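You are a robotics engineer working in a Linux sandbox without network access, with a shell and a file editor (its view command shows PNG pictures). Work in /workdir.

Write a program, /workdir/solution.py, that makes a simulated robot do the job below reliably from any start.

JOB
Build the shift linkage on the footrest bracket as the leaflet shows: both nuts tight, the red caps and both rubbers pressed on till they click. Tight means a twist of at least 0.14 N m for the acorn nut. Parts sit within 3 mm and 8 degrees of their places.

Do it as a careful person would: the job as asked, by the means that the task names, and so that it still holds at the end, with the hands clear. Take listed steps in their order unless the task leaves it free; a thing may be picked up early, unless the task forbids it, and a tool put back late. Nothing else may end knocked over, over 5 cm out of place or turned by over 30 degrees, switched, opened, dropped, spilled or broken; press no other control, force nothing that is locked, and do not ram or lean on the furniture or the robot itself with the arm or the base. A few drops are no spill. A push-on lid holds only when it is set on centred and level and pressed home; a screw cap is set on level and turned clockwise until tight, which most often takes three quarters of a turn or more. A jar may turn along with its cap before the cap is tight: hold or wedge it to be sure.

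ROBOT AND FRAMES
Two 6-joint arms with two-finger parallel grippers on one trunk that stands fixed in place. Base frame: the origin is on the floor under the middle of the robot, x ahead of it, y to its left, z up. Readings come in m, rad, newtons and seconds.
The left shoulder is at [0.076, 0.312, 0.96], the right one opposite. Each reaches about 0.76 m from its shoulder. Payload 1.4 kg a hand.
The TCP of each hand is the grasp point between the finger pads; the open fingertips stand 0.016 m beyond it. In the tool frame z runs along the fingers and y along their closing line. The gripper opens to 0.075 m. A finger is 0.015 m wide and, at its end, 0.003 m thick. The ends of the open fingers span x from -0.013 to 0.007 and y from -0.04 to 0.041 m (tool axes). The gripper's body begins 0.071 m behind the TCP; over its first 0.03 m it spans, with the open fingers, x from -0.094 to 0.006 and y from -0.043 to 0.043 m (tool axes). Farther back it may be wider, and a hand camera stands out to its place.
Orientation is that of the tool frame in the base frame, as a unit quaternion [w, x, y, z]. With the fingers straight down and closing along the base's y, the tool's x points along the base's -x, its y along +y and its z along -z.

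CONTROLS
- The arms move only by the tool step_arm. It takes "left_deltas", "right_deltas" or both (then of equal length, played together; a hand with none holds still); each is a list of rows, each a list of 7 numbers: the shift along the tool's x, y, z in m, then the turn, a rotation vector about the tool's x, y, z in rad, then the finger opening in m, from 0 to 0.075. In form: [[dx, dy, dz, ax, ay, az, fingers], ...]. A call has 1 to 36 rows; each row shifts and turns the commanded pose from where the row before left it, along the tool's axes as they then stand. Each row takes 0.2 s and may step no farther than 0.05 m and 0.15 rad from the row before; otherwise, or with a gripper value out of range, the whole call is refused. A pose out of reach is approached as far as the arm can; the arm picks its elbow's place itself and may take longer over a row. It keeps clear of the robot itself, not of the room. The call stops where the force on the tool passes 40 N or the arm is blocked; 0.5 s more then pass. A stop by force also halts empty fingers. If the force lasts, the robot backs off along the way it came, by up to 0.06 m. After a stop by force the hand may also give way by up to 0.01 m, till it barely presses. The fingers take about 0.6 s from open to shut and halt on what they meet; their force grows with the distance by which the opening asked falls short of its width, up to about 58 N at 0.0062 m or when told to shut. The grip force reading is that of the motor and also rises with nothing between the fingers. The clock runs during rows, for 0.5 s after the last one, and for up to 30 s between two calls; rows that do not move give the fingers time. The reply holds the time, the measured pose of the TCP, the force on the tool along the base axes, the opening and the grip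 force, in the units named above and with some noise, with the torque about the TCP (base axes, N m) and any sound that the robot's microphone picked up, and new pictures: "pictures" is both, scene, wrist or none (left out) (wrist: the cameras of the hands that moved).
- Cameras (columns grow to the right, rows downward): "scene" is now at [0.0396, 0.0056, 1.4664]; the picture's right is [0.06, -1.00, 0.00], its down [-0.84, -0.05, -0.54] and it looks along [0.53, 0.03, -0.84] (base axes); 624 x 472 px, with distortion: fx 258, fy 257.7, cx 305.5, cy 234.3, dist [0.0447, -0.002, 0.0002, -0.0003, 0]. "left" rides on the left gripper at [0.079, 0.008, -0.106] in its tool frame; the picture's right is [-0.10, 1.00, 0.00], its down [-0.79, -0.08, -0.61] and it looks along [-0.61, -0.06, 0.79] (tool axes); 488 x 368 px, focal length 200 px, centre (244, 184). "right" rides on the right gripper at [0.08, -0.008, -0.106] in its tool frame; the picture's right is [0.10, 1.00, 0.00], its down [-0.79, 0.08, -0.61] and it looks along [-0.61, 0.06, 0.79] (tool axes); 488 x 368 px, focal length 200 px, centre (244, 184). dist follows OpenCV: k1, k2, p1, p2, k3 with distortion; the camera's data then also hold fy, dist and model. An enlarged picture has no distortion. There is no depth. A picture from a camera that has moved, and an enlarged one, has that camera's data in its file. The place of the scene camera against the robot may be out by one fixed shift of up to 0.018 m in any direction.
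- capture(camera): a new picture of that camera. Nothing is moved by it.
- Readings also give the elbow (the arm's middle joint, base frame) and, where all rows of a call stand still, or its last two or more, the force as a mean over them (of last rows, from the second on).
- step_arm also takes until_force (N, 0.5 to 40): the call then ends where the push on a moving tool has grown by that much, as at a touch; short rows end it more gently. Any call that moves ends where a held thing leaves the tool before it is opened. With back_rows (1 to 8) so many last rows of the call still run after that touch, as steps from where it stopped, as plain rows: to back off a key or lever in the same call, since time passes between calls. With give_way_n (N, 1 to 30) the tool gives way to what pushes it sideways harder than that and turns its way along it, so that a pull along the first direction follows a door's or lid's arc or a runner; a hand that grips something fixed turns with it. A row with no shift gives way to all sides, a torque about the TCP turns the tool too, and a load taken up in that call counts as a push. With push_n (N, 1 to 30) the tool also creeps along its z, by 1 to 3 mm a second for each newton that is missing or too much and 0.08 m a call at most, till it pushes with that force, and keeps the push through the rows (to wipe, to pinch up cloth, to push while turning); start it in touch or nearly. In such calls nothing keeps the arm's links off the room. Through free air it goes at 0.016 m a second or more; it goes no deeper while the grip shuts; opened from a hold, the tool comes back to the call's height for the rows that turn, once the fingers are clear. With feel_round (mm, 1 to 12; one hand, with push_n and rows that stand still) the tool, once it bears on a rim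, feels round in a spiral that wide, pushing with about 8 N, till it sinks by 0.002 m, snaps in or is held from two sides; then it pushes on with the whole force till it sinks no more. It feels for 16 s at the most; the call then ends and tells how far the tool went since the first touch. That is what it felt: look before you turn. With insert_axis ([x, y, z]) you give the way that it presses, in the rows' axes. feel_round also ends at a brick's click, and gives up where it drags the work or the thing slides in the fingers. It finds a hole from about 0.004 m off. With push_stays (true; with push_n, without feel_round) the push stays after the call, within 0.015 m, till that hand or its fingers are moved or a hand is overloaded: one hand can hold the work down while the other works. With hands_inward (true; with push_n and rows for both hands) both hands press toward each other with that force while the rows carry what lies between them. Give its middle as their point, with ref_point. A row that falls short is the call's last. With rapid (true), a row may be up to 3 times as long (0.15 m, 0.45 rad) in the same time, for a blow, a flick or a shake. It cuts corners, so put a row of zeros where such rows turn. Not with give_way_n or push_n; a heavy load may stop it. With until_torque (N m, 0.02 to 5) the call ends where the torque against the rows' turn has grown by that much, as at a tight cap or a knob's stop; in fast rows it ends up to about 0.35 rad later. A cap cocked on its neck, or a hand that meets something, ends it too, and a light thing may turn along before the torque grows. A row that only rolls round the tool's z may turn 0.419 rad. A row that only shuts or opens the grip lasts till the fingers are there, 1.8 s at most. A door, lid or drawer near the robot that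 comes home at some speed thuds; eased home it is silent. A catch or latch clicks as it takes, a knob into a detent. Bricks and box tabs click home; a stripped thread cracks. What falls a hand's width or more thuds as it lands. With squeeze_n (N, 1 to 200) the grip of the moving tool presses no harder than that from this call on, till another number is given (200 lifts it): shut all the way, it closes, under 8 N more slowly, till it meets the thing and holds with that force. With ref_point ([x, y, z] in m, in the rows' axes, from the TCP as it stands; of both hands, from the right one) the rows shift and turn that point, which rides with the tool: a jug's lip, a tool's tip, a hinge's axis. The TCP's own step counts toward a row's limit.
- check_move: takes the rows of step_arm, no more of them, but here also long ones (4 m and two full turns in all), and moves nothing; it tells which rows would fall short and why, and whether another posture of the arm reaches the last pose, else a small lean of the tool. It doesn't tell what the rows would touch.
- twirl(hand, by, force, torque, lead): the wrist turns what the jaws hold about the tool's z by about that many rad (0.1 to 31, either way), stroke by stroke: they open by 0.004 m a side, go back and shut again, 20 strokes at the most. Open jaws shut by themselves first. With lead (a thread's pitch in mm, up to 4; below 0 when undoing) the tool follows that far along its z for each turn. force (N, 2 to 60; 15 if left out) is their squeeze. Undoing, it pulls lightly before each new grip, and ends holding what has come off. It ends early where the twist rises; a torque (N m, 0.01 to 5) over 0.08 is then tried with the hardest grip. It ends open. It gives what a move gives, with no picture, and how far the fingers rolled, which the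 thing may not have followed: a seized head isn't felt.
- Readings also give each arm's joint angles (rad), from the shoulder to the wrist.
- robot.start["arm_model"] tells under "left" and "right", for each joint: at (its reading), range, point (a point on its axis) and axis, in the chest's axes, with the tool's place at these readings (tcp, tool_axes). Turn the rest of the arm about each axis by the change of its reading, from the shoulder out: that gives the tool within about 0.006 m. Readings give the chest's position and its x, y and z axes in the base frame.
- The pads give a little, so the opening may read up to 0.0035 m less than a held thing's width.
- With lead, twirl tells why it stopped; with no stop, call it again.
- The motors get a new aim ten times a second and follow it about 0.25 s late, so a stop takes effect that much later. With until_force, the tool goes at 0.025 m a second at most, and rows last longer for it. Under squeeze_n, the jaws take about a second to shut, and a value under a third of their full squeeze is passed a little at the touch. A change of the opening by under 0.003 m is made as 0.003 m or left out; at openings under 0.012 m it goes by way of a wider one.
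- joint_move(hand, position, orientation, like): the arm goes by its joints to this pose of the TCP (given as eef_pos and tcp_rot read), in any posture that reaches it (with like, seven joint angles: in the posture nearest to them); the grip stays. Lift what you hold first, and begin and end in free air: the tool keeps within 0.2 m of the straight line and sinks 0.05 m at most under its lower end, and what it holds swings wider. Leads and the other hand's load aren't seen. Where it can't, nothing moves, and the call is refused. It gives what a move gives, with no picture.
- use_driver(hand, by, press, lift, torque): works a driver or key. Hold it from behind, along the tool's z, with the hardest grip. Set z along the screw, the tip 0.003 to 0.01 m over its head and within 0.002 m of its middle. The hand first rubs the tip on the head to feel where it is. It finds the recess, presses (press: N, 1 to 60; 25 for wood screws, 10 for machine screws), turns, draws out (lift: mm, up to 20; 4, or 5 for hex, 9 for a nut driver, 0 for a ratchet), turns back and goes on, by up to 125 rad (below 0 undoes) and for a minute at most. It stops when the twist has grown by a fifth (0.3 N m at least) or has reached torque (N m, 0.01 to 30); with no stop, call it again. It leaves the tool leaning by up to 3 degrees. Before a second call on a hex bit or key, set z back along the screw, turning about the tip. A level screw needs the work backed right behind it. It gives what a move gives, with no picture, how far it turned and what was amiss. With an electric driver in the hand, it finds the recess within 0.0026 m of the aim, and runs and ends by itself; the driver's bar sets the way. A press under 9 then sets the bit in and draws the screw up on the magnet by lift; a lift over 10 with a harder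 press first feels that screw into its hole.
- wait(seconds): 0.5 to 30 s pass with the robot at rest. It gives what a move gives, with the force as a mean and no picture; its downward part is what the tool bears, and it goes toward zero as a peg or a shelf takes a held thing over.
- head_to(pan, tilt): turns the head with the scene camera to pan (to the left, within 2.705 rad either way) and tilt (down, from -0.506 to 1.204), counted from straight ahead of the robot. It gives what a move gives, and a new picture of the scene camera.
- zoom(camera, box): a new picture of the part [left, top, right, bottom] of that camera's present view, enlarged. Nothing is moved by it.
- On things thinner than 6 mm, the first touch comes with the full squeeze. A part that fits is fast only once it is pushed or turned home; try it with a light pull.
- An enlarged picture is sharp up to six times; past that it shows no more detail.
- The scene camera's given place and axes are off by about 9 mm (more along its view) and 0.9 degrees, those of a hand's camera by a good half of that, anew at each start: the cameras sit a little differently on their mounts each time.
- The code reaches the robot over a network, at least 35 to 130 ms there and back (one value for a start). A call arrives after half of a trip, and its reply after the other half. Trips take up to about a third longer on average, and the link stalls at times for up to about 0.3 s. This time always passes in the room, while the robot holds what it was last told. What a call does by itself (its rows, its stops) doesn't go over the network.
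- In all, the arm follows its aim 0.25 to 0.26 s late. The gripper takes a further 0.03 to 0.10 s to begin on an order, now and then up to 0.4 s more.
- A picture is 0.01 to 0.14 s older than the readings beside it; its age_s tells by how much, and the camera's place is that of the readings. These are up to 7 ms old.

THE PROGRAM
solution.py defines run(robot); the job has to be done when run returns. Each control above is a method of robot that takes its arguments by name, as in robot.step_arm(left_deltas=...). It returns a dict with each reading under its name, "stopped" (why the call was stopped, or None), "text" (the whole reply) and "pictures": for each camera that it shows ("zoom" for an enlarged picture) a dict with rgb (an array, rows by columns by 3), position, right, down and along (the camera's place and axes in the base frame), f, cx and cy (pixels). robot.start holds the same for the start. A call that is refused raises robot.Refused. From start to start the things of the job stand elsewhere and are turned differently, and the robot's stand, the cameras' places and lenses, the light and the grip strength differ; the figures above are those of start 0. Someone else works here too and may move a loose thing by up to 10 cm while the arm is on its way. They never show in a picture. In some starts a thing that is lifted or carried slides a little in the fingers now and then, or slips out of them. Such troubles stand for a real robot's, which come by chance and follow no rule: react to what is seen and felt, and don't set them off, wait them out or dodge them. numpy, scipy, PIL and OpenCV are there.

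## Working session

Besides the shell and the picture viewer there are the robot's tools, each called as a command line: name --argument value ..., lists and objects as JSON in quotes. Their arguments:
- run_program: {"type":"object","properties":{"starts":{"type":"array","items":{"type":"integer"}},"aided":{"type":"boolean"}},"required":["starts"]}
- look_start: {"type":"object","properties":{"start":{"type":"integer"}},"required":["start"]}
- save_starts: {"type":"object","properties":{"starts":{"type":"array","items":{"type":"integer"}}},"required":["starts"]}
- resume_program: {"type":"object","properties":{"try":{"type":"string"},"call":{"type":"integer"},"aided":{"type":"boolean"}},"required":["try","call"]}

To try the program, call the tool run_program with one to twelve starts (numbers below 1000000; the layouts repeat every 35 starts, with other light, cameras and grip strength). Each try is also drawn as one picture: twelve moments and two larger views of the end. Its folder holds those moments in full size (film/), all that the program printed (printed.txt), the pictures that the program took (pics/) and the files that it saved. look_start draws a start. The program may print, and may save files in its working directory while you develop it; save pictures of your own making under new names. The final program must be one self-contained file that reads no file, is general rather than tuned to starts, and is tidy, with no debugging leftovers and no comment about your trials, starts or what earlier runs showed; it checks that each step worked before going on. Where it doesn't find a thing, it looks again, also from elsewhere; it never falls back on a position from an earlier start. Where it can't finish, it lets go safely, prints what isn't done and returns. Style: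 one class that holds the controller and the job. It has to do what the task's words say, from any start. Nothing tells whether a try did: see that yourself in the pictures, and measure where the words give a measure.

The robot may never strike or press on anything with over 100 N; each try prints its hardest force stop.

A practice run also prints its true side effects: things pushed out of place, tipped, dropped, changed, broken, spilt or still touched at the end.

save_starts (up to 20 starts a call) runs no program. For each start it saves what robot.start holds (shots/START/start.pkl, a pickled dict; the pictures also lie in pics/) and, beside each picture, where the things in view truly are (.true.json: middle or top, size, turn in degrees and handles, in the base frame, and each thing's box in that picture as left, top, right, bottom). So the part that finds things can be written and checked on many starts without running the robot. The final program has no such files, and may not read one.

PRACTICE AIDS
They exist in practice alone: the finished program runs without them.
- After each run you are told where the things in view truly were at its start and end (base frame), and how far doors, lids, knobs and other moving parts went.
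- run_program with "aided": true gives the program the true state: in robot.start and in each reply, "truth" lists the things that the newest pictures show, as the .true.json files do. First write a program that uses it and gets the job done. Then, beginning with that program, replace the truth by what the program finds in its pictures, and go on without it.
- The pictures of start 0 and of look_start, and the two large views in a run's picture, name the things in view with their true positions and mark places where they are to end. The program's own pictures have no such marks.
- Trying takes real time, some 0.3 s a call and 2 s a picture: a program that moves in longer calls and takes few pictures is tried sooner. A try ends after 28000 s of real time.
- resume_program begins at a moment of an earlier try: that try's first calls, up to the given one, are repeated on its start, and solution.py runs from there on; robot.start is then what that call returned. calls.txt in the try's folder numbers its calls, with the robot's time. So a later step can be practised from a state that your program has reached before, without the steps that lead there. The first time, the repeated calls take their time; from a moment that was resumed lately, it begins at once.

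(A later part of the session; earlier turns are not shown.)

```bash
cd /workdir && cat src/d_vision.py src/e_find.py
```

```text
# ---------------------------------------------------------------- matching shapes to pictures

def make_view(picture):
    axes = np.transpose([picture[name] for name in ("right", "down", "along")])
    rgb = np.asarray(picture["rgb"])
    return Record(rgb=rgb, f=picture["f"], centre=np.array([picture["cx"], picture["cy"]]) - 0.5,
                  size=np.array(rgb.shape[1::-1]), maps={},
                  pose=pose(np.array(picture["position"]) * 1000, Rotation.from_matrix(axes).as_matrix()),
                  tones=cv2.GaussianBlur(np.sqrt(rgb.astype(np.float32) + 8) * 16, (0, 0), 0.8))


def project(view, points):
    return points[..., :2] / np.maximum(points[..., 2:], 1e-3) * view.f + view.centre


def in_frame(view, pixels, margin=3):
    return ((pixels > margin) & (pixels < view.size - 1 - margin)).all(-1)


def moved(screens, T):
    return [(shape, T @ place, slack) for shape, place, slack in screens]


def outline(view, shape, T, screens=(), spacing=4):
    """Visible edge points of a shape at T (camera frame): indices, pixels and normals."""
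    eye = inv(T)[:3, 3]
    front, front2 = (((eye - shape.points) * n).sum(1) > 0 for n in shape.normals)
    index = np.flatnonzero(np.where(shape.smooth, front != front2, front | front2))
    points = apply(T, shape.points[index])
    pixels = project(view, points)
    normals = unit(project(view, points + 0.1 * shape.along[index] @ T[:3, :3].T) - pixels)[:, ::-1] * [1, -1]
    cells = np.c_[pixels // spacing, np.arctan2(*normals.T) % np.pi // 0.8] @ [1e6, 1e2, 1]
    keep = np.flatnonzero(in_frame(view, pixels) & (points[:, 2] > 10))
    keep = keep[~hidden(shape, eye, shape.points[index[keep]])]
    keep = keep[np.unique(cells[keep], return_index=True)[1]]
    for screen, place, slack in screens:
        back = inv(place)
        keep = keep[~hidden(screen, back[:3, 3], apply(back, points[keep]), slack)]
    return index[keep], pixels[keep], normals[keep]


def find_edges(view, pixels, normals, reach):
    """Distance along each normal to the likeliest edge, and that edge's weight."""
    steps = np.arange(-reach - 1, reach + 1.01, 0.5)
    profile = 0
    for side in (-1.5, 0, 1.5):
        spots = (pixels + side * normals[:, ::-1] * [1, -1])[:, None] + steps[:, None] * normals[:, None]
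        profile = profile + cv2.remap(view.tones, spots.astype(np.float32), None, cv2.INTER_LINEAR,
                                      borderMode=cv2.BORDER_REPLICATE)
    slope = np.linalg.norm(profile[:, 2:] - profile[:, :-2], axis=2) / 3
    a, b, c, steps = slope[:, :-2], slope[:, 1:-1], slope[:, 2:], steps[2:-2]
    merit = np.where((b >= a) & (b > c), np.sqrt(b) * np.exp(-0.5 * (steps / (0.6 * reach)) ** 2), 0)
    best = np.arange(len(pixels)), merit.argmax(1)
    weight = np.where(merit[best] > 0, np.clip((b[best] - 2.5) / 10, 0, 1), 0)
    shift = steps[best[1]] + 0.25 * (a - c)[best] / np.minimum((a - 2 * b + c)[best], -1e-6)
    return np.where(weight > 0, shift, 0), weight


def edge_maps(view, shrink):
    """How strongly each pixel shows an edge, for twelve directions."""
    if shrink not in view.maps:
        tones = cv2.resize(view.tones, None, fx=1 / shrink, fy=1 / shrink, interpolation=cv2.INTER_AREA)
        gx, gy = (cv2.Sobel(tones, cv2.CV_32F, k, 1 - k, scale=1 / 8) for k in (1, 0))
        xx, xy, yy = (gx * gx).sum(2), (gx * gy).sum(2), (gy * gy).sum(2)
        power = xx + yy + 1e-6
        strength = np.sqrt(power) / (np.sqrt(power) + 5)
        maps = []
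        for angle in np.arange(12) * np.pi / 6:
            response = strength * np.maximum(0, ((xx - yy) * np.cos(angle) + 2 * xy * np.sin(angle)) / power) ** 2
            maps.append(cv2.GaussianBlur(response, (0, 0), 1.1) - cv2.GaussianBlur(response, (0, 0), 7))
        view.maps[shrink] = np.array(maps, np.float32)
    return view.maps[shrink]


def best_shift(view, pixels, normals, reach, shrink=1):
    """The shift in pixels, up to reach, that lays an outline best on the picture, and its merit."""
    maps, r = edge_maps(view, shrink), int(reach / shrink)
    bins = np.round(np.arctan2(normals[:, 1], normals[:, 0]) / np.pi * 12).astype(int) % 12
    total = np.zeros((2 * r + 1, 2 * r + 1), np.float32)
    for (x, y), k in zip((np.round((pixels + 0.5) / shrink - 0.5).astype(int) - r).tolist(), bins):
        patch = maps[k, max(y, 0):max(y + 2 * r + 1, 0), max(x, 0):max(x + 2 * r + 1, 0)]
        top, left = max(-y, 0), max(-x, 0)
        total[top:top + patch.shape[0], left:left + patch.shape[1]] += patch
    row, column = np.unravel_index(total.argmax(), total.shape)
    return np.array([column - r, row - r]) * shrink, float(total[row, column])


def spread(shift, tilt):
    """A pose's covariance from its deviations along and about x, y and z."""
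    return np.diag(np.r_[np.broadcast_to(shift, 3), np.broadcast_to(tilt, 3)] ** 2 + 1e-10)


def target(shape, T, doubt=None, riding=False):
    """A shape to match; it rides with the camera's carrier or stands in the work frame."""
    return Record(shape=shape, pose=T, prior=T, doubt=doubt, riding=riding, score=0.0, count=0)


def match(views, carrier, doubt, mount, targets, screens=(), reaches=(6, 4, 3, 2, 2), start=None):
    """Fits the pose of a camera's carrier, and of the targets in doubt, to the pictures' edges.

    Screens ride with the carrier and only cover things. Returns the carrier's pose and the
    information that the pictures hold about it; targets get their pose and score.
    """
    T = carrier if start is None else start
    loose = [t for t in targets if t.doubt is not None]
    slots = {id(t): slice(6 * k + 6, 6 * k + 12) for k, t in enumerate(loose)}
    priors = np.zeros((6 * len(loose) + 6,) * 2)
    for k, covariance in enumerate([doubt] + [t.doubt for t in loose]):
        priors[6 * k:6 * k + 6, 6 * k:6 * k + 6] = np.linalg.inv(covariance)

    def seen_from(t):
        return inv(mount if t.riding else T @ mount)

    for reach in reaches:
        found = []
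        for t in targets:
            others = moved(screens, inv(mount)) + [(o.shape, seen_from(o) @ o.pose, 0.15) for o in targets if o is not t]
            for view in views:
                index, pixels, normals = outline(view, t.shape, seen_from(t) @ t.pose, others)
                if len(index):
                    shift, weight = find_edges(view, pixels, normals, reach)
                    found.append((t, view, index, pixels + shift[:, None] * normals, normals, weight))
        for _ in range(3):
            H = priors.copy()
            b = priors @ np.concatenate([gap(T, carrier)] + [gap(t.pose, t.prior) for t in loose])
            for t in targets:
                t.score = t.count = 0
            for t, view, index, edges, normals, weight in found:
                V, points = seen_from(t), apply(t.pose, t.shape.points[index])
                P = apply(V, points)
                miss = ((edges - project(view, P)) * normals).sum(1)
                scale = view.f / P[:, 2]
                slope = np.c_[normals, -(normals * P[:, :2]).sum(1) / P[:, 2]] * scale[:, None] @ V[:3, :3]
                J = np.zeros((len(index), len(b)))
                if not t.riding:
                    J[:, :6] = -np.c_[slope, np.cross(points - T[:3, 3], slope)]
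                if t.doubt is not None:
                    J[:, slots[id(t)]] = np.c_[slope, np.cross(points - t.pose[:3, 3], slope)]
                trust = weight / (1 + (miss / (0.3 * reach)) ** 2) ** 2 / (0.4 + 0.04 * scale ** 2)
                H += J.T @ (J * trust[:, None])
                b += J.T @ (trust * miss)
                t.score += (weight * (abs(miss) < 0.8 + 0.1 * scale)).sum()
                t.count += len(index)
            step = np.linalg.solve(H, b)
            T = nudged(T, step[:6])
            for t in loose:
                t.pose = nudged(t.pose, step[slots[id(t)]])
    for t in targets:
        t.score /= max(t.count, 1)
    return T, np.linalg.inv(np.linalg.inv(H)[:6, :6]) - priors[:6, :6]


def sweep(view, shape, guesses, reach, screens=(), shrink=1, keep=4):
    """The best of several guesses (camera frame), each slid across the picture by up to reach pixels."""
    found = []
    for T in guesses:
        index, pixels, normals = outline(view, shape, T, screens, 3 + 2 * shrink)
        if len(index) > 10:
            shift, merit = best_shift(view, pixels, normals, reach, shrink)
            middle = apply(T, shape.points[index]).mean(0)
            shifted = middle + np.r_[shift, 0] * middle[2] / view.f
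            found.append((merit / len(index) ** 0.5, pose(R=rot(np.cross(unit(middle), unit(shifted)))) @ T))
    return [T for _, T in sorted(found, key=lambda item: -item[0])[:keep]]


def likely_poses(T, doubt, count):
    draws = np.random.default_rng(0).normal(size=(count // 2, 6)) @ np.linalg.cholesky(doubt).T
    return nudged(T, np.vstack([np.zeros(6), draws, -draws]))


def find_carrier(views, carrier, doubt, mount, targets, screens, guesses, reach, shrink=1):
    """Like match, from a rough start: the first target, the station, is swept for in the first view."""
    best = (-1, carrier)
    swept = sweep(views[0], targets[0].shape, guesses, reach, moved(screens, inv(mount)), shrink)
    for T in [inv(carrier @ mount), *swept]:
        T, _ = match(views[:1], carrier, doubt, mount, targets[:1], screens, (7, 5, 3, 2), inv(mount @ T))
        best = max(best, (targets[0].score, T), key=lambda item: item[0])
    return match(views, carrier, doubt, mount, targets, screens, (5, 3, 2, 2), best[1])


def find_tool(view, T, doubt, mount, targets, screens):
    """The tool's pose from one wide view; the more it is in doubt, the more guesses are tried."""
    blur = np.sqrt(np.trace(doubt[:3, :3]) + 150 ** 2 * np.trace(doubt[3:, 3:]))
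    if blur < 2:
        return match([view], T, doubt, mount, targets, screens, (6, 4, 3))[0]
    guesses = inv(likely_poses(T, 2 * doubt, int(min(5 * blur, 50))) @ mount)
    return find_carrier([view], T, 4 * doubt, mount, targets, screens, guesses, min(4 + 3 * blur, 35))[0]


def refit(views, carrier, mount, lost, targets, screens, doubt):
    """Looks for one of the targets afresh, from many guesses; the carrier's pose is taken as known."""
    screens = screens + [(t.shape, t.pose if t.riding else inv(carrier) @ t.pose, 0.15)
                         for t in targets if t is not lost]
    tries = [target(lost.shape, lost.pose, doubt, lost.riding) for _ in range(21)]
    for attempt, guess in zip(tries, likely_poses(lost.pose, doubt, 20)):
        attempt.pose = guess
        match(views, carrier, spread(0, 0), mount, [attempt], screens, (6, 4, 2))
    best = max(tries, key=lambda t: t.score * t.count / (t.count + 40) * (1.1 if t is tries[0] else 1))
    lost.pose = lost.prior = best.pose


def along_sight(part, fitted, eye, down):
    """A held part's fitted pose, slid along the line of sight toward where it was gripped.

    Its size in a picture tells its distance poorly, and if it has slid in the fingers, then downward.
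    """
    middle = part.shape.points.mean(0)
    spot = apply(fitted, middle)
    ray = spot - eye
    by_grip = ray @ np.linalg.inv(0.5 ** 2 * np.eye(3) + 2 ** 2 * np.outer(down, down))
    by_size = part.shape.points.var(0).sum() / 0.12 ** 2
    return pose(ray * (by_grip @ (apply(part.grip, middle) - spot)) / (by_grip @ ray + by_size)) @ fitted


def find_mount(view, opening, nominal):
    """A hand camera's pose on its tool, from its view of the fingers at a known opening."""
    fingers = target(make_shape(finger_solids(1, opening) + finger_solids(-1, opening)), EYE)
    guesses = [inv(nominal @ pose([0, 0, depth])) for depth in (-8, -4, 0, 4, 8)]
    return find_carrier([view], nominal, spread(4, 0.006), EYE, [fingers], (), guesses, 0.11 * view.f)[0]


def plan_view(views, camera, area, scale=1.0):
    """The pictures of one camera joined into one that looks straight down on an area."""
    eye = camera[:3, 3]
    flat = pose(eye, np.diag([1.0, -1, -1]))
    size = (np.array([area[1] - area[0], area[3] - area[2]]) * scale).astype(int)
    view = Record(f=scale * eye[2], centre=np.array([eye[0] - area[0], area[3] - eye[1]]) * scale, size=size,
                  pose=flat, maps={}, tones=np.zeros((size[1], size[0], 3), np.float32))
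    grid = np.dstack([*np.meshgrid(np.arange(size[0]), np.arange(size[1])), np.zeros(size[::-1])])
    rays = (grid - np.r_[view.centre, -view.f]) @ (inv(camera) @ flat)[:3, :3].T
    for source in views:
        pixels = project(source, rays).astype(np.float32)
        inside = in_frame(source, pixels) | (source is views[0])
        view.tones[inside] = cv2.remap(source.tones, pixels, None, cv2.INTER_LINEAR,
                                       borderMode=cv2.BORDER_REPLICATE)[inside]
    return view


def silhouette(view, shape, T):
    mask = np.zeros(view.size[::-1], np.uint8)
    for s in shape.solids:
        cv2.fillConvexPoly(mask, cv2.convexHull(project(view, apply(T, s.corners)).round().astype(np.int32)), 1)
    return mask


def grown(image, radius):
    return cv2.dilate(image, cv2.getStructuringElement(cv2.MORPH_ELLIPSE, (2 * radius + 1,) * 2))


def level_doubt(part, camera):
    """The doubt about a part that rests on the level; a grazing view leaves its height freer."""
    slope = max(unit(camera[:3, 3] - part.pose[:3, 3])[2], 0.2)
    return spread((4, 4, 0.3 / slope), (0.001, 0.001, 0.1 if part.way.turned else 0.001))


def sweep_level(view, camera, part, screens, reach):
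    """A part's pose moved and turned on the level to where the view shows it best."""
    middle = apply(part.pose, part.shape.points.mean(0))
    spun = part.way.turned and [-0.2, -0.1, 0, 0.1, 0.2] or [0]
    guesses = [pose(middle) @ turn(EZ, yaw) @ pose(-middle) @ part.pose for yaw in spun]
    eye, found = camera[:3, 3], []
    pixels = reach * view.f / np.linalg.norm(middle - eye)
    for T in sweep(view, part.shape, inv(camera) @ guesses, pixels, screens, keep=2):
        motion = camera @ T @ inv(part.pose)
        ray = apply(motion, middle) - eye
        weighted = ray / np.diag(level_doubt(part, camera))[:3]
        spot = eye + ray * (weighted @ (middle - eye)) / (weighted @ ray)
        found.append(pose(spot) @ turn(EZ, heading(motion) * part.way.turned) @ pose(-middle) @ part.pose)
    return found


def log_colours(plan):
    """The plan view's log colours, counted from the grey of the bracket's plate."""
    logs = np.log(np.maximum(plan.tones ** 2 / 256 - 5, 1))
    spots = project(plan, apply(inv(plan.pose), np.linspace([-45, -120, 13], [-45, 120, 13], 60))).astype(int)
    return logs - np.median(logs[spots[:, 1], spots[:, 0]], axis=0)


def ramp(values, zero, one):
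    return np.clip((values - zero) / (one - zero), 0, 1).astype(np.float32)


def tint_maps(plan):
    """How much each spot looks like a cap, the bushing, a nut, or anything but the blue tray and green mat."""
    red, green, blue = cv2.split(log_colours(plan))
    glitter = cv2.GaussianBlur(abs(green - cv2.GaussianBlur(green, (0, 0), 2.5)), (0, 0), 1.5)
    strange = ramp(np.maximum(green, blue) - red, 0.2, 0.06)
    return {"cap": ramp(red - green, 0.4, 0.7), "bushing": ramp(green - blue, 0.25, 0.55),
            "nut": ramp(glitter, 0.03, 0.15) * grown(cv2.blur(strange, (3, 3)), 5), "any": strange}


def bulky(mask):
    """Those regions of a mask that are wider than any part."""
    return cv2.morphologyEx(mask.astype(np.uint8), cv2.MORPH_OPEN, cv2.getStructuringElement(cv2.MORPH_ELLIPSE, (57, 57)))


def clutter_map(scene):
    """Heights of what stands round the tray: the leaflet leans back, and other things are low."""
    x, y = np.meshgrid(*(np.arange(size) + corner for size, corner in zip(MAP_SIZE, MAP_CORNER)))
    ground = np.dstack([x, y, np.full(x.shape, MAT_LEVEL)])
    pixels = project(scene.plan, apply(inv(scene.plan.pose), ground)).astype(np.float32)
    strange, yellow = (cv2.remap(cv2.blur(scene.tints[name], (5, 5)), pixels, None, cv2.INTER_NEAREST,
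                                 borderMode=cv2.BORDER_REPLICATE) > 0.4 for name in ("any", "bushing"))
    strange &= x > TRAY[1]
    depth = np.maximum.accumulate(bulky(strange & ~yellow) | (x > 200) & (abs(y) > 500), axis=1).cumsum(1)
    heights = np.where(depth > 0, np.minimum(10 + 1.8 * depth, 270), MAT_LEVEL)
    return np.maximum(heights, np.where(bulky(strange) | (abs(y) > 432) & (x > -170), 50, MAT_LEVEL)).astype(np.int16)


def stencil(plan, shape, T):
    """Weights that take the mean inside a shape less the mean round it, and their corner in the plan view."""
    mask = silhouette(plan, shape, inv(plan.pose) @ T)
    x, y, width, height = cv2.boundingRect(mask)
    mask = np.pad(mask[y:y + height, x:x + width], 6)
    ring = grown(mask, 6) - grown(mask, 1)
    return (mask / max(mask.sum(), 1) - ring / max(ring.sum(), 1)).astype(np.float32), np.array([x, y]) - 6


def best_fit(plan, tint, shape, T, reach):
    """The greatest contrast of a shape in a tint map when it is shifted by up to reach, and its pose there."""
    weights, corner = stencil(plan, shape, T)
    size = np.array(weights.shape[::-1]) + 2 * reach
    patch = cv2.warpAffine(tint, np.c_[np.eye(2), reach - corner], tuple(map(int, size)), flags=cv2.INTER_NEAREST)
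    _, contrast, _, best = cv2.minMaxLoc(cv2.matchTemplate(patch, weights, cv2.TM_CCORR))
    scale = (plan.pose[2, 3] - apply(T, shape.points.mean(0))[2]) / plan.f
    return contrast, pose([*(np.array(best) - reach) * [scale, -scale], 0]) @ T


def candidates(plan, tint, kind):
    """Parts at the likeliest few places on the tray and the mat."""
    shape, found = KINDS[kind].shape, []
    for way in KINDS[kind].rests:
        radius = np.linalg.norm(apply(way.pose, shape.points)[:, :2], axis=1).max()
        span = np.pi if way.lying else 2 * np.pi / KINDS[kind].symmetry
        for x, y, yaw in product((-65, 155), (-330, -110, 110, 330), np.arange(0, span, min(6 / radius, 0.35))):
            found.append((*best_fit(plan, tint, shape, pose([x, y, -1]) @ turn(EZ, yaw) @ way.pose, 112), way))
    parts = []
    for contrast, T, way in sorted(found, key=lambda item: -item[0]):
        spot = apply(T, shape.points.mean(0))
        near = sum(np.linalg.norm(apply(part.pose, shape.points.mean(0)) - spot) < 25 for part in parts)
        if len(parts) < 9 and near < 3 and contrast > 0.2:
            T = raised(T, ground_level(*spot[:2]) + 1)
            parts.append(make_part(kind, best_fit(plan, tint, shape, T, 8)[1], way))
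    return parts


def end_for_end(part):
    """The pose of a part that is turned round about the upright through its middle."""
    middle = apply(part.pose, (part.shape.points.min(0) + part.shape.points.max(0)) / 2)
    return pose(middle) @ turn(EZ, np.pi) @ pose(-middle) @ part.pose


def hollowness(view, shape, T):
    """Above zero if the end at a part's origin is shaded like a hole, below if it is even; zero if it is unseen."""
    bore = np.linalg.norm(shape.points[:, :2], axis=1).min()
    spots = np.vstack([np.c_[circle(share * bore), np.zeros(32)] for share in (0.3, 0.5, 0.7, 0.85)])
    pixels = project(view, apply(T, spots)).astype(np.float32)
    if unit(inv(T)[:3, 3])[2] > -0.28 or not in_frame(view, pixels).all():
        return 0
    return np.clip((cv2.remap(view.tones, pixels[None], None, cv2.INTER_LINEAR).mean(2).std() - 5.7) / 15, -0.15, 0.15)


def best_level_fit(part, guesses, views, camera, screens=(), reaches=(6, 4, 3, 2)):
    tries = [target(part.shape, guess, level_doubt(part, camera)) for guess in guesses]
    for attempt in tries:
        match(views, camera, spread(0, 0), EYE, [attempt], screens, reaches)
    return max(tries, key=lambda t: t.score, default=target(part.shape, part.pose))


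def right_way_round(part, view, camera, screens=()):
    """Fits a lying part both ways round and keeps the likelier; earlier views count through its trust."""
    fits = [best_level_fit(part, T @ pose(np.outer([-4, -2, 0, 2, 4], EZ)), [view], camera, screens)
            for T in (part.pose, end_for_end(part))]
    kept, turned = (fit.score + hollowness(view, part.shape, inv(camera) @ fit.pose) for fit in fits)
    trust = part.trust / 2 + kept - turned
    best = fits[0] if trust >= 0 else fits[1]
    part.pose, part.trust = best.pose, abs(trust)
    return best


def overview(views, camera):
    """What one camera shows of the bench: a wide view first, then close ones."""
    plan = plan_view(views, camera, PLAN_AREA)
    return Record(close=views[1:], camera=camera, plan=plan, tints=tint_maps(plan))


def rate(part, scene, tint):
    """Fits a loose part to the close views; its merit counts both edges and tint."""
    spot = apply(inv(scene.camera) @ part.pose, part.shape.points.mean(0))
    view = min(scene.close, key=lambda view: np.linalg.norm(project(view, spot) - view.size / 2))
    if part.way.lying:
        best = right_way_round(part, view, scene.camera)
    else:
        guesses = [part.pose, *sweep_level(view, scene.camera, part, (), 9)]
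        best = best_level_fit(part, guesses, scene.close, scene.camera)
    part.pose = best.pose
    part.merit = best.score + best_fit(scene.plan, tint, part.shape, part.pose, 2)[0]


def free_tint(scene, kind, things):
    """The tint map for a kind of part, without what the known things and the leaflet cover."""
    taken = bulky(scene.tints["any"] > 0.5)
    for shape, T in things:
        taken |= silhouette(scene.plan, shape, inv(scene.plan.pose) @ T)
    return scene.tints.get(kind, scene.tints["any"]) * (grown(taken, 3) == 0)
```

```bash
cd /workdir && cat src/f_arm.py src/g_plan.py src/h_steps.py
```

```text
# ---------------------------------------------------------------- where an arm truly is

# An arm's faults: six joint offsets, six joint sags, and a step each for base, tool and play.
PLAY = np.r_[1.5, 1.5, 1.2, np.full(3, 0.3 * DEG)]
USUAL_FAULTS = np.r_[np.zeros(7), -0.3, -0.6, -0.75, np.zeros(20)] * DEG
FAULT_SPREAD = np.r_[np.array([0.6, 1.2, 1, 2.3, 1.4, 2.3, 0.01, 1, 1, 1, 1, 0.01]) * DEG,
                     12, 12, 12, 0.3 * DEG, 0.3 * DEG, 1.2 * DEG, 1, 1, 1, np.full(3, 0.2 * DEG), PLAY]
STIFFNESS = np.repeat((80e3, 10e3), 3)  # N mm for each rad by which a joint's aim leads its reading


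def make_arm(hand, chain):
    side = 1 if hand == "left" else -1
    return Record(hand=hand, side=side, chain=chain, q=chain.at, base=EYE, mount=None, opening=75, held=None,
                  faults=USUAL_FAULTS.copy(), doubt=np.diag(FAULT_SPREAD ** 2), strain=np.zeros(6),
                  parked=backward(chain, pose([230, side * 500, 1000]) @ downward(side * 0.5)))


def joint_errors(arm, q, faults):
    T, J = forward(arm.chain, q)
    weight = apply(T, [-35, 0, -120]) - T[..., :3, 3]
    load = J[..., 2, :] + J[..., 3, :] * weight[..., 1:2] - J[..., 4, :] * weight[..., :1]
    return faults[..., :6] + faults[..., 6:12] * load / 300


def true_pose(arm, q=None, faults=None):
    q, faults = arm.q if q is None else q, arm.faults if faults is None else faults
    T = forward(arm.chain, q + joint_errors(arm, q, faults))[0]
    return nudged(nudged(arm.base, faults[..., 12:18]) @ T @ nudged(EYE, faults[..., 18:24]), faults[..., 24:])


def joints_for(arm, T):
    """The joint readings at which the tool truly stands at T; NaN where it cannot."""
    base, tool, play = arm.faults[12:].reshape(3, 6)
    q = backward(arm.chain, inv(nudged(arm.base, base)) @ nudged(T, -play) @ inv(nudged(EYE, tool)))
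    return q - joint_errors(arm, np.nan_to_num(q), arm.faults)


def load_slopes(arm, point):
    """The joint torques that make the tool push along, and twist about, the work frame's axes at a point."""
    steps = gap(true_pose(arm) @ pose(point), true_pose(arm, arm.q + np.eye(6) * 1e-3) @ pose(point))
    return steps * 1e3


def strain_for(arm, force, point):
    return load_slopes(arm, point)[:, 2] * -force / STIFFNESS


def aim_depth(arm):
    """How far the joints' aims lie below the tool."""
    return true_pose(arm)[2, 3] - true_pose(arm, arm.q + arm.strain)[2, 3]


def fault_slopes(arm):
    return gap(true_pose(arm), true_pose(arm, faults=arm.faults + np.diag(FAULT_SPREAD) / 100)).T / FAULT_SPREAD * 100


def pose_doubt(arm):
    slopes = fault_slopes(arm)
    return slopes @ arm.doubt @ slopes.T


def note_motion(arm, q):
    """Takes new joint readings; what was known about the play fades as the joints move."""
    travel = abs(q - arm.q).sum()
    if travel > 1e-3:
        keep = np.r_[np.ones(24), np.full(6, 0.96 * np.exp(-travel / 0.8))]
        arm.faults = arm.faults * keep
        arm.doubt = arm.doubt * np.outer(keep, keep) + np.diag((1 - keep ** 2) * FAULT_SPREAD ** 2)
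    arm.q = q


def note_sighting(arm, T, information):
    """A Kalman update of the faults by a tool pose that match has found."""
    before = pose_doubt(arm)
    after = np.linalg.inv(np.linalg.inv(before) + information)
    gain = arm.doubt @ fault_slopes(arm).T @ np.linalg.inv(before)
    arm.faults = arm.faults + gain @ gap(true_pose(arm), T)
    arm.faults[24:] += gap(true_pose(arm), T)
    arm.doubt = arm.doubt - gain @ (before - after) @ gain.T


# ---------------------------------------------------------------- planning

MAP_CORNER, MAP_SIZE = np.array([-260, -600]), np.array([720, 1200])
MARGINS = np.array([2, 4, 7, 12, 18])
GAZE = np.array([-0.61, 0, 0.79])
SIGHT_LINE = np.linspace([80, 0, -106], [0, 0, 12], 15)[4:12]


def height_maps(things, clutter):
    """Heights of everything on the bench, widened by each of the margins."""
    heights = clutter.copy()
    tray = np.round(rectangle(297, 657, (25, 0), 18) - MAP_CORNER).astype(np.int32)
    cv2.fillConvexPoly(heights, tray, 0)
    cv2.polylines(heights, [tray], True, 8, 3)
    tops = [apply(T, s.corners) for shape, T in things for s in shape.solids]
    for corners in tops:
        layer = np.full_like(heights, MAT_LEVEL)
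        hull = cv2.convexHull(np.round(corners[:, :2] - MAP_CORNER).astype(np.int32))
        np.maximum(heights, cv2.fillConvexPoly(layer, hull, int(round(corners[:, 2].max()))), out=heights)
    maps = [heights]
    for growth in np.diff(MARGINS, prepend=0):
        maps.append(grown(maps[-1], int(growth)))
    return np.array(maps[1:])


def overhead(maps, points, margins):
    """How high the points are above the maps with the given margin indices."""
    cells = np.clip(np.round(points[..., :2] - MAP_CORNER).astype(int), 0, MAP_SIZE - 1)
    return points[..., 2] - maps[margins, cells[..., 1], cells[..., 0]]


def posture_cost(arm, q):
    room, elbow = joint_room(arm.chain, q), np.nan_to_num(q[..., 2])
    cost = np.maximum(0, 1 - room / 0.35) ** 2 + 6 * np.maximum(0, 1 - elbow / 1.15) ** 2
    return np.where((room > 0.07) & (elbow > 0.42), cost, np.inf)


def crowding(arm, points):
    """The cost of bringing the hand's points near the robot's trunk and shoulder."""
    x, y, _ = np.moveaxis(apply(inv(arm.base), points), -1, 0)
    distance = np.hypot(x - 30, np.maximum(y * arm.side - 300, 0)).min(-1)
    return (np.maximum(0, 190 - distance) / 15) ** 2


def stance_cost(arm, maps, T, opening, rise):
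    """The cost of working with the tool at T after coming straight down by rise; inf where it cannot."""
    skyward = np.maximum(0, T[..., 2, :3] @ GAZE - 0.13)
    cost = np.where((abs(T[..., 2, 1]) < 0.7) & (T[..., 2, 2] < 0.05), 18 * skyward ** 2, np.inf)
    for height in (0, rise):
        if np.isfinite(cost).any():
            cost[np.isfinite(cost)] += posture_cost(arm, joints_for(arm, raised(T[np.isfinite(cost)], height))) / 2
    good, opening = np.flatnonzero(np.isfinite(cost)), np.broadcast_to(opening, cost.shape)
    for chunk in np.array_split(good, len(good) // 500 + 1):
        tools = T.reshape(-1, 4, 4)[chunk]
        placed = apply(tools, hand_points(opening.flat[chunk]))
        close = [(overhead(maps, placed, HAND_MARGINS + k) < (3.5 + 2 * k) * HAND_MARGINS).sum(1) for k in range(3)]
        blind = (overhead(maps, apply(tools, SIGHT_LINE), 1) < 3).any(1)
        cost.flat[chunk] += np.where(close[0], np.inf, 0.1 * np.sqrt(close[1:]).sum(0) + blind + crowding(arm, placed))
    return cost


def best_turns(arm, maps, places, symmetry, grips, widths, gaps, rise, stroke=0):
    """For each place of a part and each grip: the least cost, with its tool pose and opening.

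    With a stroke, the hand also has to be free to turn clockwise by that angle.
    """
    T = places[:, None, None] @ turns(symmetry) @ grips[:, None]
    cost = np.array([stance_cost(arm, maps, T, widths[:, None] + extra, rise) + 0.8 * k for k, extra in enumerate(gaps)])
    if stroke:
        cost = np.mean([np.roll(cost, k, -1) for k in range(round(stroke * symmetry / 2 / np.pi) + 1)], 0)
        cost += np.where(T[..., 2, 2] < -0.85, 7 * (1 + T[..., 2, 2]), np.inf)
    best = cost.min(0).argmin(-1)[..., None]
    cost = np.take_along_axis(cost, best[None], -1)[..., 0]
    return Record(cost=cost.min(0), opening=widths + np.array(gaps)[cost.argmin(0)],
                  tool=np.take_along_axis(T, best[..., None, None], 2)[:, :, 0])


def transfers(arms, maps, kind, way, starts, goals, goal_symmetry, rise, stroke=0):
    """The cheapest way to carry a part from each start to each goal in one grip."""
    plans = {}
    for arm in arms:
        pick = best_turns(arm, maps, starts, kind.symmetry, way.grips, way.widths, (15, 8), 45)
        usable = np.flatnonzero(np.isfinite(pick.cost).any(0))
        if len(usable):
            place = best_turns(arm, maps, goals, goal_symmetry, way.grips[usable], way.widths[usable], (8,), rise, stroke)
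            cost = (pick.cost + way.costs)[:, None, usable] + place.cost
            for (i, j), k in np.ndenumerate(cost.argmin(-1)):
                if cost[i, j, k] < (plans[i, j].cost if (i, j) in plans else np.inf):
                    first, last = pick.tool[i, usable[k]], place.tool[j, k]
                    plans[i, j] = Record(cost=cost[i, j, k], arm=arm, width=way.widths[usable[k]],
                                         opening=pick.opening[i, usable[k]], pick=first, place=last,
                                         goal=last @ inv(first) @ starts[i])
    return plans


def free_places(maps, kind, way):
    """Poses on the tray at which a part can be set down for a new grip."""
    spots = [[x, y, 0] for x, y in product((-85, -20, 50), (-270, -200, -80, 0, 80, 190, 260))]
    places = (pose(spots)[:, None] @ turns(18 if way.turned else 1) @ way.pose).reshape(-1, 4, 4)
    points = apply(places, kind.shape.points[::8]) * [1, 1, 0]
    return places[(overhead(maps, points, 2) >= 0).all(1)]


def plan_step(arms, maps, part, step, seat):
    """The next transfer for a step: to the seat, or else to a place from where a new grip gets there."""
    kind, start, goal = KINDS[part.kind], part.pose[None], raised(seat, step.short)[None]
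    needs = step.turns, step.rise, STROKE if part.kind == "nut" else 0
    plans = [Record(**vars(plan), way=None, total=plan.cost)
             for plan in transfers(arms, maps, kind, part.way, start, goal, *needs).values()]
    for way in () if plans and plans[0].cost < 3 else kind.rests:
        places = free_places(maps, kind, way)
        onward = transfers(arms, maps, kind, way, places, goal, *needs)
        if onward:
            places, costs = places[[i for i, _ in onward]], [plan.cost for plan in onward.values()]
            for (_, j), plan in transfers(arms, maps, kind, part.way, start, places, kind.symmetry, 30).items():
                plans.append(Record(**vars(plan), way=way, total=plan.cost + costs[j] + 1.5))
    if not plans:
        raise RuntimeError(f"no grip brings the {part.kind} to its place")
    return min(plans, key=lambda plan: plan.total)


def shun(way, grip):
    """Makes a grip that has failed, and those like it, a later choice."""
    tips = apply(way.pose @ way.grips, 16 * EZ)[:, 2] - apply(way.pose @ grip, 16 * EZ)[2]
    way.costs = way.costs + (np.linalg.norm(gap(way.grips, grip)[:, 3:], axis=1) < 0.2) + 0.7 * (abs(tips) < 1.3)


def drawn_back(T, distance):
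    """A tool pose moved upward at right angles to the fingers' closing line."""
    return pose(distance * unit(EZ - T[2, 1] * T[:3, 1])) @ T


def aligned(T, goal, free):
    """The goal for a part at T; a free part keeps its own turn about its axis."""
    if not free:
        return goal
    normal = np.cross(T[:3, 2], goal[:3, 2])
    return pose(goal[:3, 3], rot(unit(normal) * np.arctan2(np.linalg.norm(normal), T[:3, 2] @ goal[:3, 2])) @ T[:3, :3])


def rod_pose(eye, other, rise):
    """The rod with its first eye at a point and its second toward another point, higher by rise."""
    along = unit(eye - other - rise * EZ)
    across = unit(np.cross(along, EZ))
    return pose(eye - 70 * along, np.transpose([across, along, np.cross(across, along)]))


def plan_press(arms, maps, top, rise):
    """An arm, and its tool's pose with the shut fingertips on a point."""
    yaws, leans = np.meshgrid(np.arange(ROUND) * 2 * np.pi / ROUND, np.arange(0, 41, 10) * DEG)
    tips = np.multiply.outer(np.where(leans > 0, 5, 0.5), EX) + 16 * EZ
    T = (pose(top) @ downward(yaws, leans) @ pose(-tips)).reshape(-1, 4, 4)
    costs = np.array([stance_cost(arm, maps, T, 0, rise) + 4 * (1 + T[:, 2, 2]) for arm in arms])
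    if not np.isfinite(costs.min()):
        raise RuntimeError("no hand can get on top of the part")
    hand, best = np.unravel_index(costs.argmin(), costs.shape)
    return arms[hand], T[best]


def line(A, B, spacing=20):
    step = gap(A, B)
    count = int(max(np.linalg.norm(step[:3]) / spacing, np.linalg.norm(step[3:]) / 0.1)) + 2
    return nudged(A, np.outer(np.linspace(0, 1, count), step))


def joint_line(arm, a, b):
    fine = forward(arm.chain, np.linspace(a, b, 21))[0]
    steps = gap(fine[:-1], fine[1:])
    count = max(np.linalg.norm(steps[:, :3], axis=1).max() / 25, np.linalg.norm(steps[:, 3:], axis=1).max() / 0.11)
    return np.linspace(a, b, int(20 * count) + 2)


def refined(arm, path):
    """The path with stops put in wherever a step would be too long for a row."""
    return np.vstack([path[:1], *(joint_line(arm, a, b)[1:] for a, b in zip(path, path[1:]))])


def route(arm, maps, goal):
    """Joint readings from here to a pose: straight up as far as needed, across, and straight down."""
    points = hand_points(arm.opening)
    if arm.held:
        points = np.vstack([points, apply(arm.held.pose, arm.held.shape.points[::12])])

    def clearance(path):
        path = np.vstack([np.linspace(a, b, 3) for a, b in zip(path, path[1:])])
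        return overhead(maps, apply(true_pose(arm, path), points), 3).min()

    def climbs(T):
        paths = [joints_for(arm, line(T, raised(T, height))) for height in (0, 25, 50, 80, 120, 160)]
        return [path for path in paths if joint_room(arm.chain, path).min() > 0.02 and path[:, 2].min() > 0.25]

    pairs = sorted(product(climbs(true_pose(arm)) or [arm.q[None]], climbs(goal)), key=lambda pair: sum(map(len, pair)))
    for lift, (up, down) in product((0, 0.25, 0.5), pairs):
        shoulder = np.eye(6)[1] * -lift
        stops = np.array([up[-1], up[-1] + shoulder, down[-1] + shoulder, down[-1]] if lift else [up[-1], down[-1]])
        if np.isfinite(stops).all():
            across = refined(arm, stops)
            if clearance(across) > 14:
                return np.vstack([up[:-1], across, down[-2::-1]])
    raise RuntimeError(f"the {arm.hand} arm finds no free way")


# ---------------------------------------------------------------- the job

def make_step(name, kind, on, seat, entry, snug=None, short=0, turns=None):
    """A part that goes down a stud to its seat, which is given in the frame of an earlier step's part.

    The stud stands entry above the seat and fits closely from snug down; the hand lets go short of the seat.
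    The part may go on at so many turns of heading.
    """
    return Record(name=name, kind=kind, on=on, seat=pose(seat), entry=entry, snug=snug or entry, short=short,
                  rise=entry - short + 20, turns=turns or KINDS[kind].symmetry)


STEPS = [
    make_step("bushing", "bushing", None, (*PIVOT, 26), 29.8),
    make_step("lever", "lever", None, (*PIVOT, 30), 25.8, snug=12),
    make_step("washer", "washer", None, (*PIVOT, 42), 13.8, short=5),
    make_step("shift arm", "arm", None, (*SHAFT, 26), 29.8, snug=16.7),
    make_step("pivot nut", "nut", None, (*PIVOT, 45), 10.8, turns=ROUND),
    make_step("shaft nut", "nut", None, (*SHAFT, 45), 10.8, turns=ROUND),
    make_step("rod", "rod", "shift arm", (-CRANK, 70, 16), 16.3, turns=1),
    make_step("lever's cap", "cap", "lever", (-CRANK, 0, 20), 8),
    make_step("shift arm's cap", "cap", "shift arm", (-CRANK, 0, 24), 8.4),
    make_step("peg rubber", "peg rubber", None, (*POST, 26), 80.5, short=15),
    make_step("toe rubber", "toe rubber", "lever", (*TOE, 12), 35.6, short=8),
]


PLAN_AREA = (-190, 370, -460, 460)
CALIBRATION_STANCES = [((-70, 110, 170), -0.2, 0.25), ((-90, -40, 110), -0.9, 0.1), ((-100, -60, 100), 0.4, 0.6),
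                       ((-10, 230, 150), -1.3, 0.3), ((-70, -30, 170), -0.3, 0.8)]
LOOKOUTS = [((-60, 230, 170), 0, 0), ((30, 210, 170), 0, 0.35)]
TRIES = 10
STROKE = 60 * DEG
TAPS = [(0, 4), (0, 7), (1.2, 5), (-1.2, 5), (0, 12), (2.4, 6), (-2.4, 6)]  # shift of the aim, push in N
TIGHT = 0.14
PUSH_FITS = ("cap", "peg rubber", "toe rubber")
GAINS = np.repeat((0.65, 0.45), 3)
SPRING = 0.5  # N for each mm by which the tool is aimed into what it touches
SEARCH_ORDER = ["cap", "bushing", "lever", "peg rubber", "arm", "rod", "toe rubber", "washer", "nut"]
HELD_DOUBT = spread((1, 0.3, 1), (0.008, 0.03, 0.02))
SLIDE_DOUBT = spread((3, 0.3, 3), (0.02, 0.1, 0.03))
LOOSE_LEVER_DOUBT = spread((0.05, 0.05, 0.2), (0.02, 0.03, 0.04))
SWIVEL_DOUBT = spread(0.01, (0.0001, 0.0001, 0.03))
LEVER_ASTRAY = spread(0, (0, 0, 0.1))
```

```bash
cd /workdir && sed -n 1,340p src/i_ctrl.py
```

```text
class Fitter:
    """Drives the robot through the job."""

    def __init__(self, robot):
        self.robot = robot
        self.readings, self.clicks = {}, 0
        chest = np.array(robot.start["chest position"])
        self.arms = [make_arm(hand, make_chain(robot.start["arm_model"][hand], chest)) for hand in HANDS]
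        self.head = self.clutter = self.maps = None
        self.loose, self.built, self.empty_spots = [], {}, []
        self.take_in(robot.start)

    # ------------------------------------------------------------ talking to the robot

    def call(self, name, **arguments):
        try:
            reply = getattr(self.robot, name)(**arguments)
        except self.robot.Refused as refusal:
            raise RuntimeError(f"the robot refused: {refusal}") from refusal
        self.take_in(reply)
        return reply

    def take_in(self, reply):
        self.readings.update(reply)
        self.clicks += len(re.findall(r"heard:.*(?:snap|click)", reply["text"]))
        for arm in self.arms:
            q = backward(arm.chain, self.read_pose(arm))
            note_motion(arm, q if np.isfinite(q).all() else np.delete(self.reading(arm, "joint angles"), 2))

    def reading(self, arm, name):
        return np.array(self.readings[f"{arm.hand}_{name}"])

    def width(self, arm):
        return 1000 * float(self.reading(arm, "width"))

    def read_pose(self, arm):
        R = Rotation.from_quat(np.roll(self.reading(arm, "tcp_rot"), -1)).as_matrix()
        return pose(self.reading(arm, "eef_pos") * 1000, R)

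    def picture(self, camera):
        return make_view(self.call("capture", camera=camera)["pictures"][camera])

    def zoom(self, camera, view, pixel, factor):
        half = view.size / 2 / factor
        middle = np.clip(pixel, half, view.size - half)
        return make_view(self.call("zoom", camera=camera, box=[*map(float, middle - half), *map(float, middle + half)])
                         ["pictures"]["zoom"])

    # ------------------------------------------------------------ moving

    def follow(self, arm, path, **options):
        """Plays a path of joint readings as steps of the tool; returns why it was stopped, or None."""
        if not np.isfinite(path).all():
            raise RuntimeError(f"the {arm.hand} arm cannot reach that far")
        start, poses = arm.q, forward(arm.chain, refined(arm, path + arm.strain))[0]
        steps = inv(poses[:-1]) @ poses[1:]
        rows = np.c_[steps[:, :3, 3] / 1000, rotvec(steps[:, :3, :3]),
                     np.full(len(steps), 0 if arm.held else arm.opening / 1000)]
        reached = True
        for first in range(0, len(rows), 36):
            reply = self.call("step_arm", **{f"{arm.hand}_deltas": rows[first:first + 36].tolist()}, **options)
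            if arm.held and self.width(arm) < arm.held.width / 2:
                lost, arm.held, arm.opening, arm.strain = arm.held, None, 0, np.zeros(6)
                raise RuntimeError(f"the {lost.kind} has slipped out of the fingers")
            if reply["stopped"]:
                arm.strain = np.zeros(6)
                return reply["stopped"]
            reached &= "out of reach" not in reply["text"]
        arm.strain = (arm.strain + (path[-1] - path[0]) - (arm.q - start)) * reached
        return None

    def move(self, arm, goal, spacing=10, push=0, point=(0, 0, 0)):
        """Goes straight to a pose, and presses down at a point of the tool by push newtons more."""
        path = joints_for(arm, line(true_pose(arm), goal, spacing))
        return self.follow(arm, path + np.linspace(0, strain_for(arm, push, point), len(path)))

    def go_toward(self, arm, goal, **options):
        """Goes straight toward a pose as far as the arm reaches."""
        path = joints_for(arm, line(true_pose(arm), goal, 5))
        count = np.cumprod(joint_room(arm.chain, path) > 0).sum()
        if count > 1:
            self.follow(arm, path[:count], **options)

    def back_off(self, arm, distance):
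        self.go_toward(arm, drawn_back(true_pose(arm), distance))

    def stand(self, arm, rows=1, **options):
        return self.follow(arm, np.tile(arm.q, (rows + 1, 1)), **options)

    def relax(self, arm):
        """Takes back what the joints' aims have run ahead while the tool was held up."""
        self.follow(arm, np.linspace(arm.q, arm.q - arm.strain, 4))

    def travel(self, arm, goal):
        arm.strain = np.zeros(6)
        stop = self.follow(arm, route(arm, self.maps, goal))
        arm.strain = np.zeros(6)
        if stop or np.linalg.norm(gap(true_pose(arm), goal)[:3]) > 40:
            raise RuntimeError(f"the {arm.hand} arm was stopped on its way: {stop or 'out of reach'}")

    def park(self, arm):
        if abs(arm.q - arm.parked).max() > 0.1:
            self.travel(arm, true_pose(arm, arm.parked))

    def open_hand(self, arm, opening):
        arm.held, arm.opening = None, opening
        self.stand(arm, 2)

    def settle(self, arm, goal, tolerance):
        """Corrects by the joint readings until the tool is near a goal; True if it was there already.

        A tool that is held up from below is not pressed on.
        """
        for count in range(6):
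            error = gap(true_pose(arm), goal)
            if aim_depth(arm) > 10:
                error[2] = max(error[2], 0)
            if (abs(error) < np.repeat(tolerance, (2, 1, 3))).all():
                return count == 0
            self.move(arm, nudged(true_pose(arm), error * np.where(abs(error) > np.repeat((3, 0.02), 3), 1, GAINS)))
        return False

    def guide(self, arm, aim, tolerance, part=None):
        """Corrects and looks until the tool is where aim() wants it."""
        for _ in range(4):
            if self.settle(arm, aim(), tolerance):
                return
            self.look(arm, part)

    # ------------------------------------------------------------ seeing

    def find_station(self):
        """Finds the station with the head camera and tells the arms where they stand."""
        for arm in self.arms:
            self.follow(arm, np.array([arm.q, arm.parked]))
        for pan in (0.15, -0.25, 0.55):
            wide = make_view(self.call("head_to", pan=pan, tilt=0.98)["pictures"]["scene"])
            view = self.zoom("scene", wide, wide.centre, 465 / wide.f)
            station = target(STATION, EYE)
            guesses = [inv(view.pose) @ turn(EZ, pan - 0.15) @ pose([x, y, 744]) @ turn(EZ, yaw + 0.15 - pan)
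                       for x, y, yaw in product((400, 480, 560), (-80, 20, 120, 220), (-0.06, 0, 0.06))]
            self.head, _ = find_carrier([view], inv(guesses[16]), spread(200, 0.3), EYE, [station], (), guesses, 45, 2)
            if station.score > 0.3:
                self.head_views()
                work = view.pose @ inv(self.head)
                for arm in self.arms:
                    arm.base = pose(self.head[:3, 3]) @ turn(EZ, -heading(work)) @ pose(-view.pose[:3, 3])
                return
        raise RuntimeError("the bracket is not in sight")

    def close_views(self, name, wide, camera, focal_length):
        return [self.zoom(name, wide, project(wide, apply(inv(camera), spot)), focal_length / wide.f)
                for spot in product((-70, 130), (-290, 0, 290), (0,))]

    def head_views(self):
        wide = self.picture("scene")
        views = [self.zoom("scene", wide, wide.centre, 465 / wide.f), *self.close_views("scene", wide, self.head, 1400)]
        self.head, _ = match(views, self.head, spread(20, 0.03), EYE, [target(STATION, EYE)],
                             reaches=(20, 15, 11, 8, 5, 3, 2))
        return views

    def survey(self):
        """Finds the loose parts with the head camera, first where they were last seen."""
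        for arm in self.arms:
            self.park(arm)
        scene = overview(self.head_views(), self.head)
        self.clutter = clutter_map(scene)
        perched = [make_part(kind, pose(spot), KINDS[kind].rests[0]) for kind, spot in PERCHES.items()]
        known, self.loose = self.loose + perched, []
        for part in known:
            if part.kind in self.unseen():
                before = part.merit
                rate(part, scene, scene.tints.get(part.kind, scene.tints["any"]))
                if part.merit > max(before - 0.25, 0.7):
                    self.loose.append(part)
        self.seek(scene, self.unseen())

    def unseen(self):
        """The kinds of the parts that are neither built in nor found."""
        kinds = [step.kind for step in STEPS if step.name not in self.built]
        for part in self.loose:
            kinds.remove(part.kind)
        return sorted(kinds, key=SEARCH_ORDER.index)

    def seek(self, scene, kinds):
        for kind in kinds:
            things = [(FIXTURES, EYE)] + [(part.shape, part.pose) for part in [*self.loose, *self.built.values()]]
            tint = free_tint(scene, kind, things)
            parts = candidates(scene.plan, tint, kind)
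            for part in parts:
                rate(part, scene, tint)
            best = max(parts, default=None, key=lambda part: part.merit - 0.3 * self.misses(part.pose))
            if best and best.merit > 0.8:
                self.loose.append(best)
        self.update_maps()

    def stances(self, arm, choices):
        """The tool poses, given for the left hand, that an arm can take on its own side."""
        T = np.array([pose(np.multiply(spot, [1, arm.side, 1])) @ downward(yaw * arm.side, lean)
                      for spot, yaw, lean in choices])
        return T[np.isfinite(stance_cost(arm, self.maps, T, 75, 0))]

    def find(self, kind):
        """The loose parts of a kind; where the head sees none, the hands look from over the tray."""
        self.survey()
        for arm in self.arms:
            for T in self.stances(arm, LOOKOUTS):
                if not any(part.kind == kind for part in self.loose):
                    arm.opening = 75
                    self.travel(arm, T)
                    self.look(arm, close=False)
                    wide, camera = self.picture(arm.hand), true_pose(arm) @ arm.mount
                    self.seek(overview([wide, *self.close_views(arm.hand, wide, camera, 500)], camera), [kind])
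            self.park(arm)
        return [part for part in self.loose if part.kind == kind]

    def update_maps(self, without=None):
        parts = [part for part in [*self.loose, *self.built.values()] if part is not without]
        self.maps = height_maps([(STATION, EYE)] + [(part.shape, part.pose) for part in parts], self.clutter)

    def calibrate(self, arm):
        """Finds the hand camera on its tool, and the arm's faults from views of the station."""
        self.open_hand(arm, 75)
        wide = self.picture(arm.hand)
        nominal = pose([79.5, 7.8 * arm.side, -106.2], (inv(self.read_pose(arm)) @ wide.pose)[:3, :3])
        view = self.zoom(arm.hand, wide, (244, 230), 2.2)
        arm.mount = find_mount(view, self.width(arm), nominal)
        seen = 0
        for T in self.stances(arm, CALIBRATION_STANCES):
            self.travel(arm, T)
            seen += self.look(arm, close=False) > 0.35
        self.park(arm)
        if seen < 2:
            raise RuntimeError(f"the {arm.hand} hand's camera does not find the bracket")

    def close_up(self, arm, wide, point):
        return self.zoom(arm.hand, wide, project(wide, apply(inv(arm.mount), point)), 2.6)

    def look(self, arm, part=None, close=True):
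        """Updates the poses of the tool, of what it holds, of what is built and of one loose part.

        Parts that are marked as astray are searched for. Returns the station's score.
        """
        views = [self.picture(arm.hand)]
        T, doubt = true_pose(arm), pose_doubt(arm)
        screens = hand_screens(self.width(arm))
        things = list(self.built.values())
        if arm.held:
            arm.held.shape = shape_in_grip(arm.held, self.width(arm))
            things.append(arm.held)
        station = target(STATION, EYE)
        targets = [station] + [target(p.shape, p.pose, p.doubt, riding=p is arm.held) for p in things]
        start = find_tool(views[0], T, doubt, arm.mount, targets, screens)
        if part:
            screens += [(other.shape, inv(start) @ other.pose, 0.15) for other in self.loose
                        if other is not part and np.linalg.norm(gap(other.pose, part.pose)[:3]) < 130]
            camera = start @ arm.mount
            covers = moved(screens, inv(arm.mount)) + [(STATION, inv(camera), 0.15)]
            guesses = sweep_level(views[0], camera, part, covers, 5 if part.score else 18)
            things.append(part)
            targets.append(best_level_fit(part, guesses, views, camera, covers, (4, 3, 2)))
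        if close:
            focus = mouth(part, inv(start)) if part else mouth(arm.held, EYE) if arm.held else [0, 0, 18]
            views.append(self.close_up(arm, views[0], focus))
        T, information = match(views, T, doubt, arm.mount, targets, screens, (4, 3, 2, 2), start)
        if arm.held and targets[len(self.built) + 1].score < 0.8 * arm.held.score:
            arm.held.astray = SLIDE_DOUBT
        lost = [(thing, found) for thing, found in zip(things, targets[1:]) if thing.astray is not None]
        for thing, found in lost:
            refit(views, T, arm.mount, found, targets, screens, thing.astray)
            thing.astray, thing.pose = None, found.pose
        if lost:
            T, information = match(views, true_pose(arm), doubt, arm.mount, targets, screens, (3, 2, 2), T)
        if station.score > 0.3:
            note_sighting(arm, T, information)
        for thing, found in zip(things, targets[1:]):
            thing.score = found.score
            if found.score > 0.3 and found.doubt is not None:
                thing.pose = found.pose
                if thing is part:
                    thing.pose = true_pose(arm) @ inv(T) @ found.pose
                elif thing is arm.held:
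                    thing.pose = along_sight(thing, found.pose, arm.mount[:3, 3], T[2, :3])
        return station.score

    # ------------------------------------------------------------ handling

    def check_direction(self, arm, part):
        """Makes sure, from close by, which end of a lying part is the open one."""
        T, axis = true_pose(arm), part.pose[:3, 2]
        view = self.close_up(arm, self.picture(arm.hand), apply(inv(T) @ part.pose, part.shape.points.mean(0)))
        part.trust += 0.1
        right_way_round(part, view, T @ arm.mount, moved(hand_screens(self.width(arm)), inv(arm.mount)))
        if part.pose[:3, 2] @ axis < 0:
            part.trust = 1.0
            raise RuntimeError(f"the {part.kind} lies the other way round")

    def approach(self, arm, part, grip):
        """Brings the open fingers round a loose part, and sees to it that it is still there."""
        surveyed, part.score = part.pose, 0.0
        self.travel(arm, drawn_back(part.pose @ grip, 45))
        self.look(arm, part)
        if part.way.lying and part.score > 0.3:
            self.check_direction(arm, part)
        for distance, tolerance in ((30, (3, 5, 0.02)), (10, (2, 3, 0.015)), (0, (1.6, 1, 0.012))):
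            self.guide(arm, lambda: drawn_back(part.pose @ grip, distance), tolerance, part)
            if distance and part.score < 0.3 or (abs(gap(surveyed, part.pose)) > np.repeat((15, 0.3), 3)).any():
                self.forget(part)
                if self.misses(surveyed):
                    shun(part.way, grip)
                self.empty_spots.append(surveyed[:3, 3])
                self.back_off(arm, 45 - distance)
                raise RuntimeError(f"the {part.kind} is not where it was seen")
            if np.linalg.norm(gap(true_pose(arm), drawn_back(part.pose @ grip, distance))[:3]) > 12:
                shun(part.way, grip)
                self.back_off(arm, 45 - distance)
                raise RuntimeError(f"the hand does not get to the {part.kind}")

    def misses(self, T):
        """How often a hand has come for a part at this pose in vain."""
        return sum(np.linalg.norm(T[:3, 3] - spot) < 10 for spot in self.empty_spots)

    def forget(self, part):
        self.loose = [other for other in self.loose if other is not part]

    def pick(self, part, plan):
        arm, grip = plan.arm, inv(part.pose) @ plan.pick
        arm.opening = plan.opening
        self.update_maps()
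        self.approach(arm, part, grip)
        arm.opening = 0
        self.stand(arm, 3, squeeze_n=KINDS[part.kind].squeeze)
        if abs(self.width(arm) - plan.width + 1) > 4:
            shun(part.way, grip)
            self.forget(part)
            self.open_hand(arm, max(plan.opening, self.width(arm) + 6))
            self.back_off(arm, 45)
            raise RuntimeError(f"the fingers did not shut on the {part.kind}")
        self.look(arm, part)
        offset = (inv(true_pose(arm)) @ part.pose @ grip)[:3, 3] * [1, 0, 1]
```

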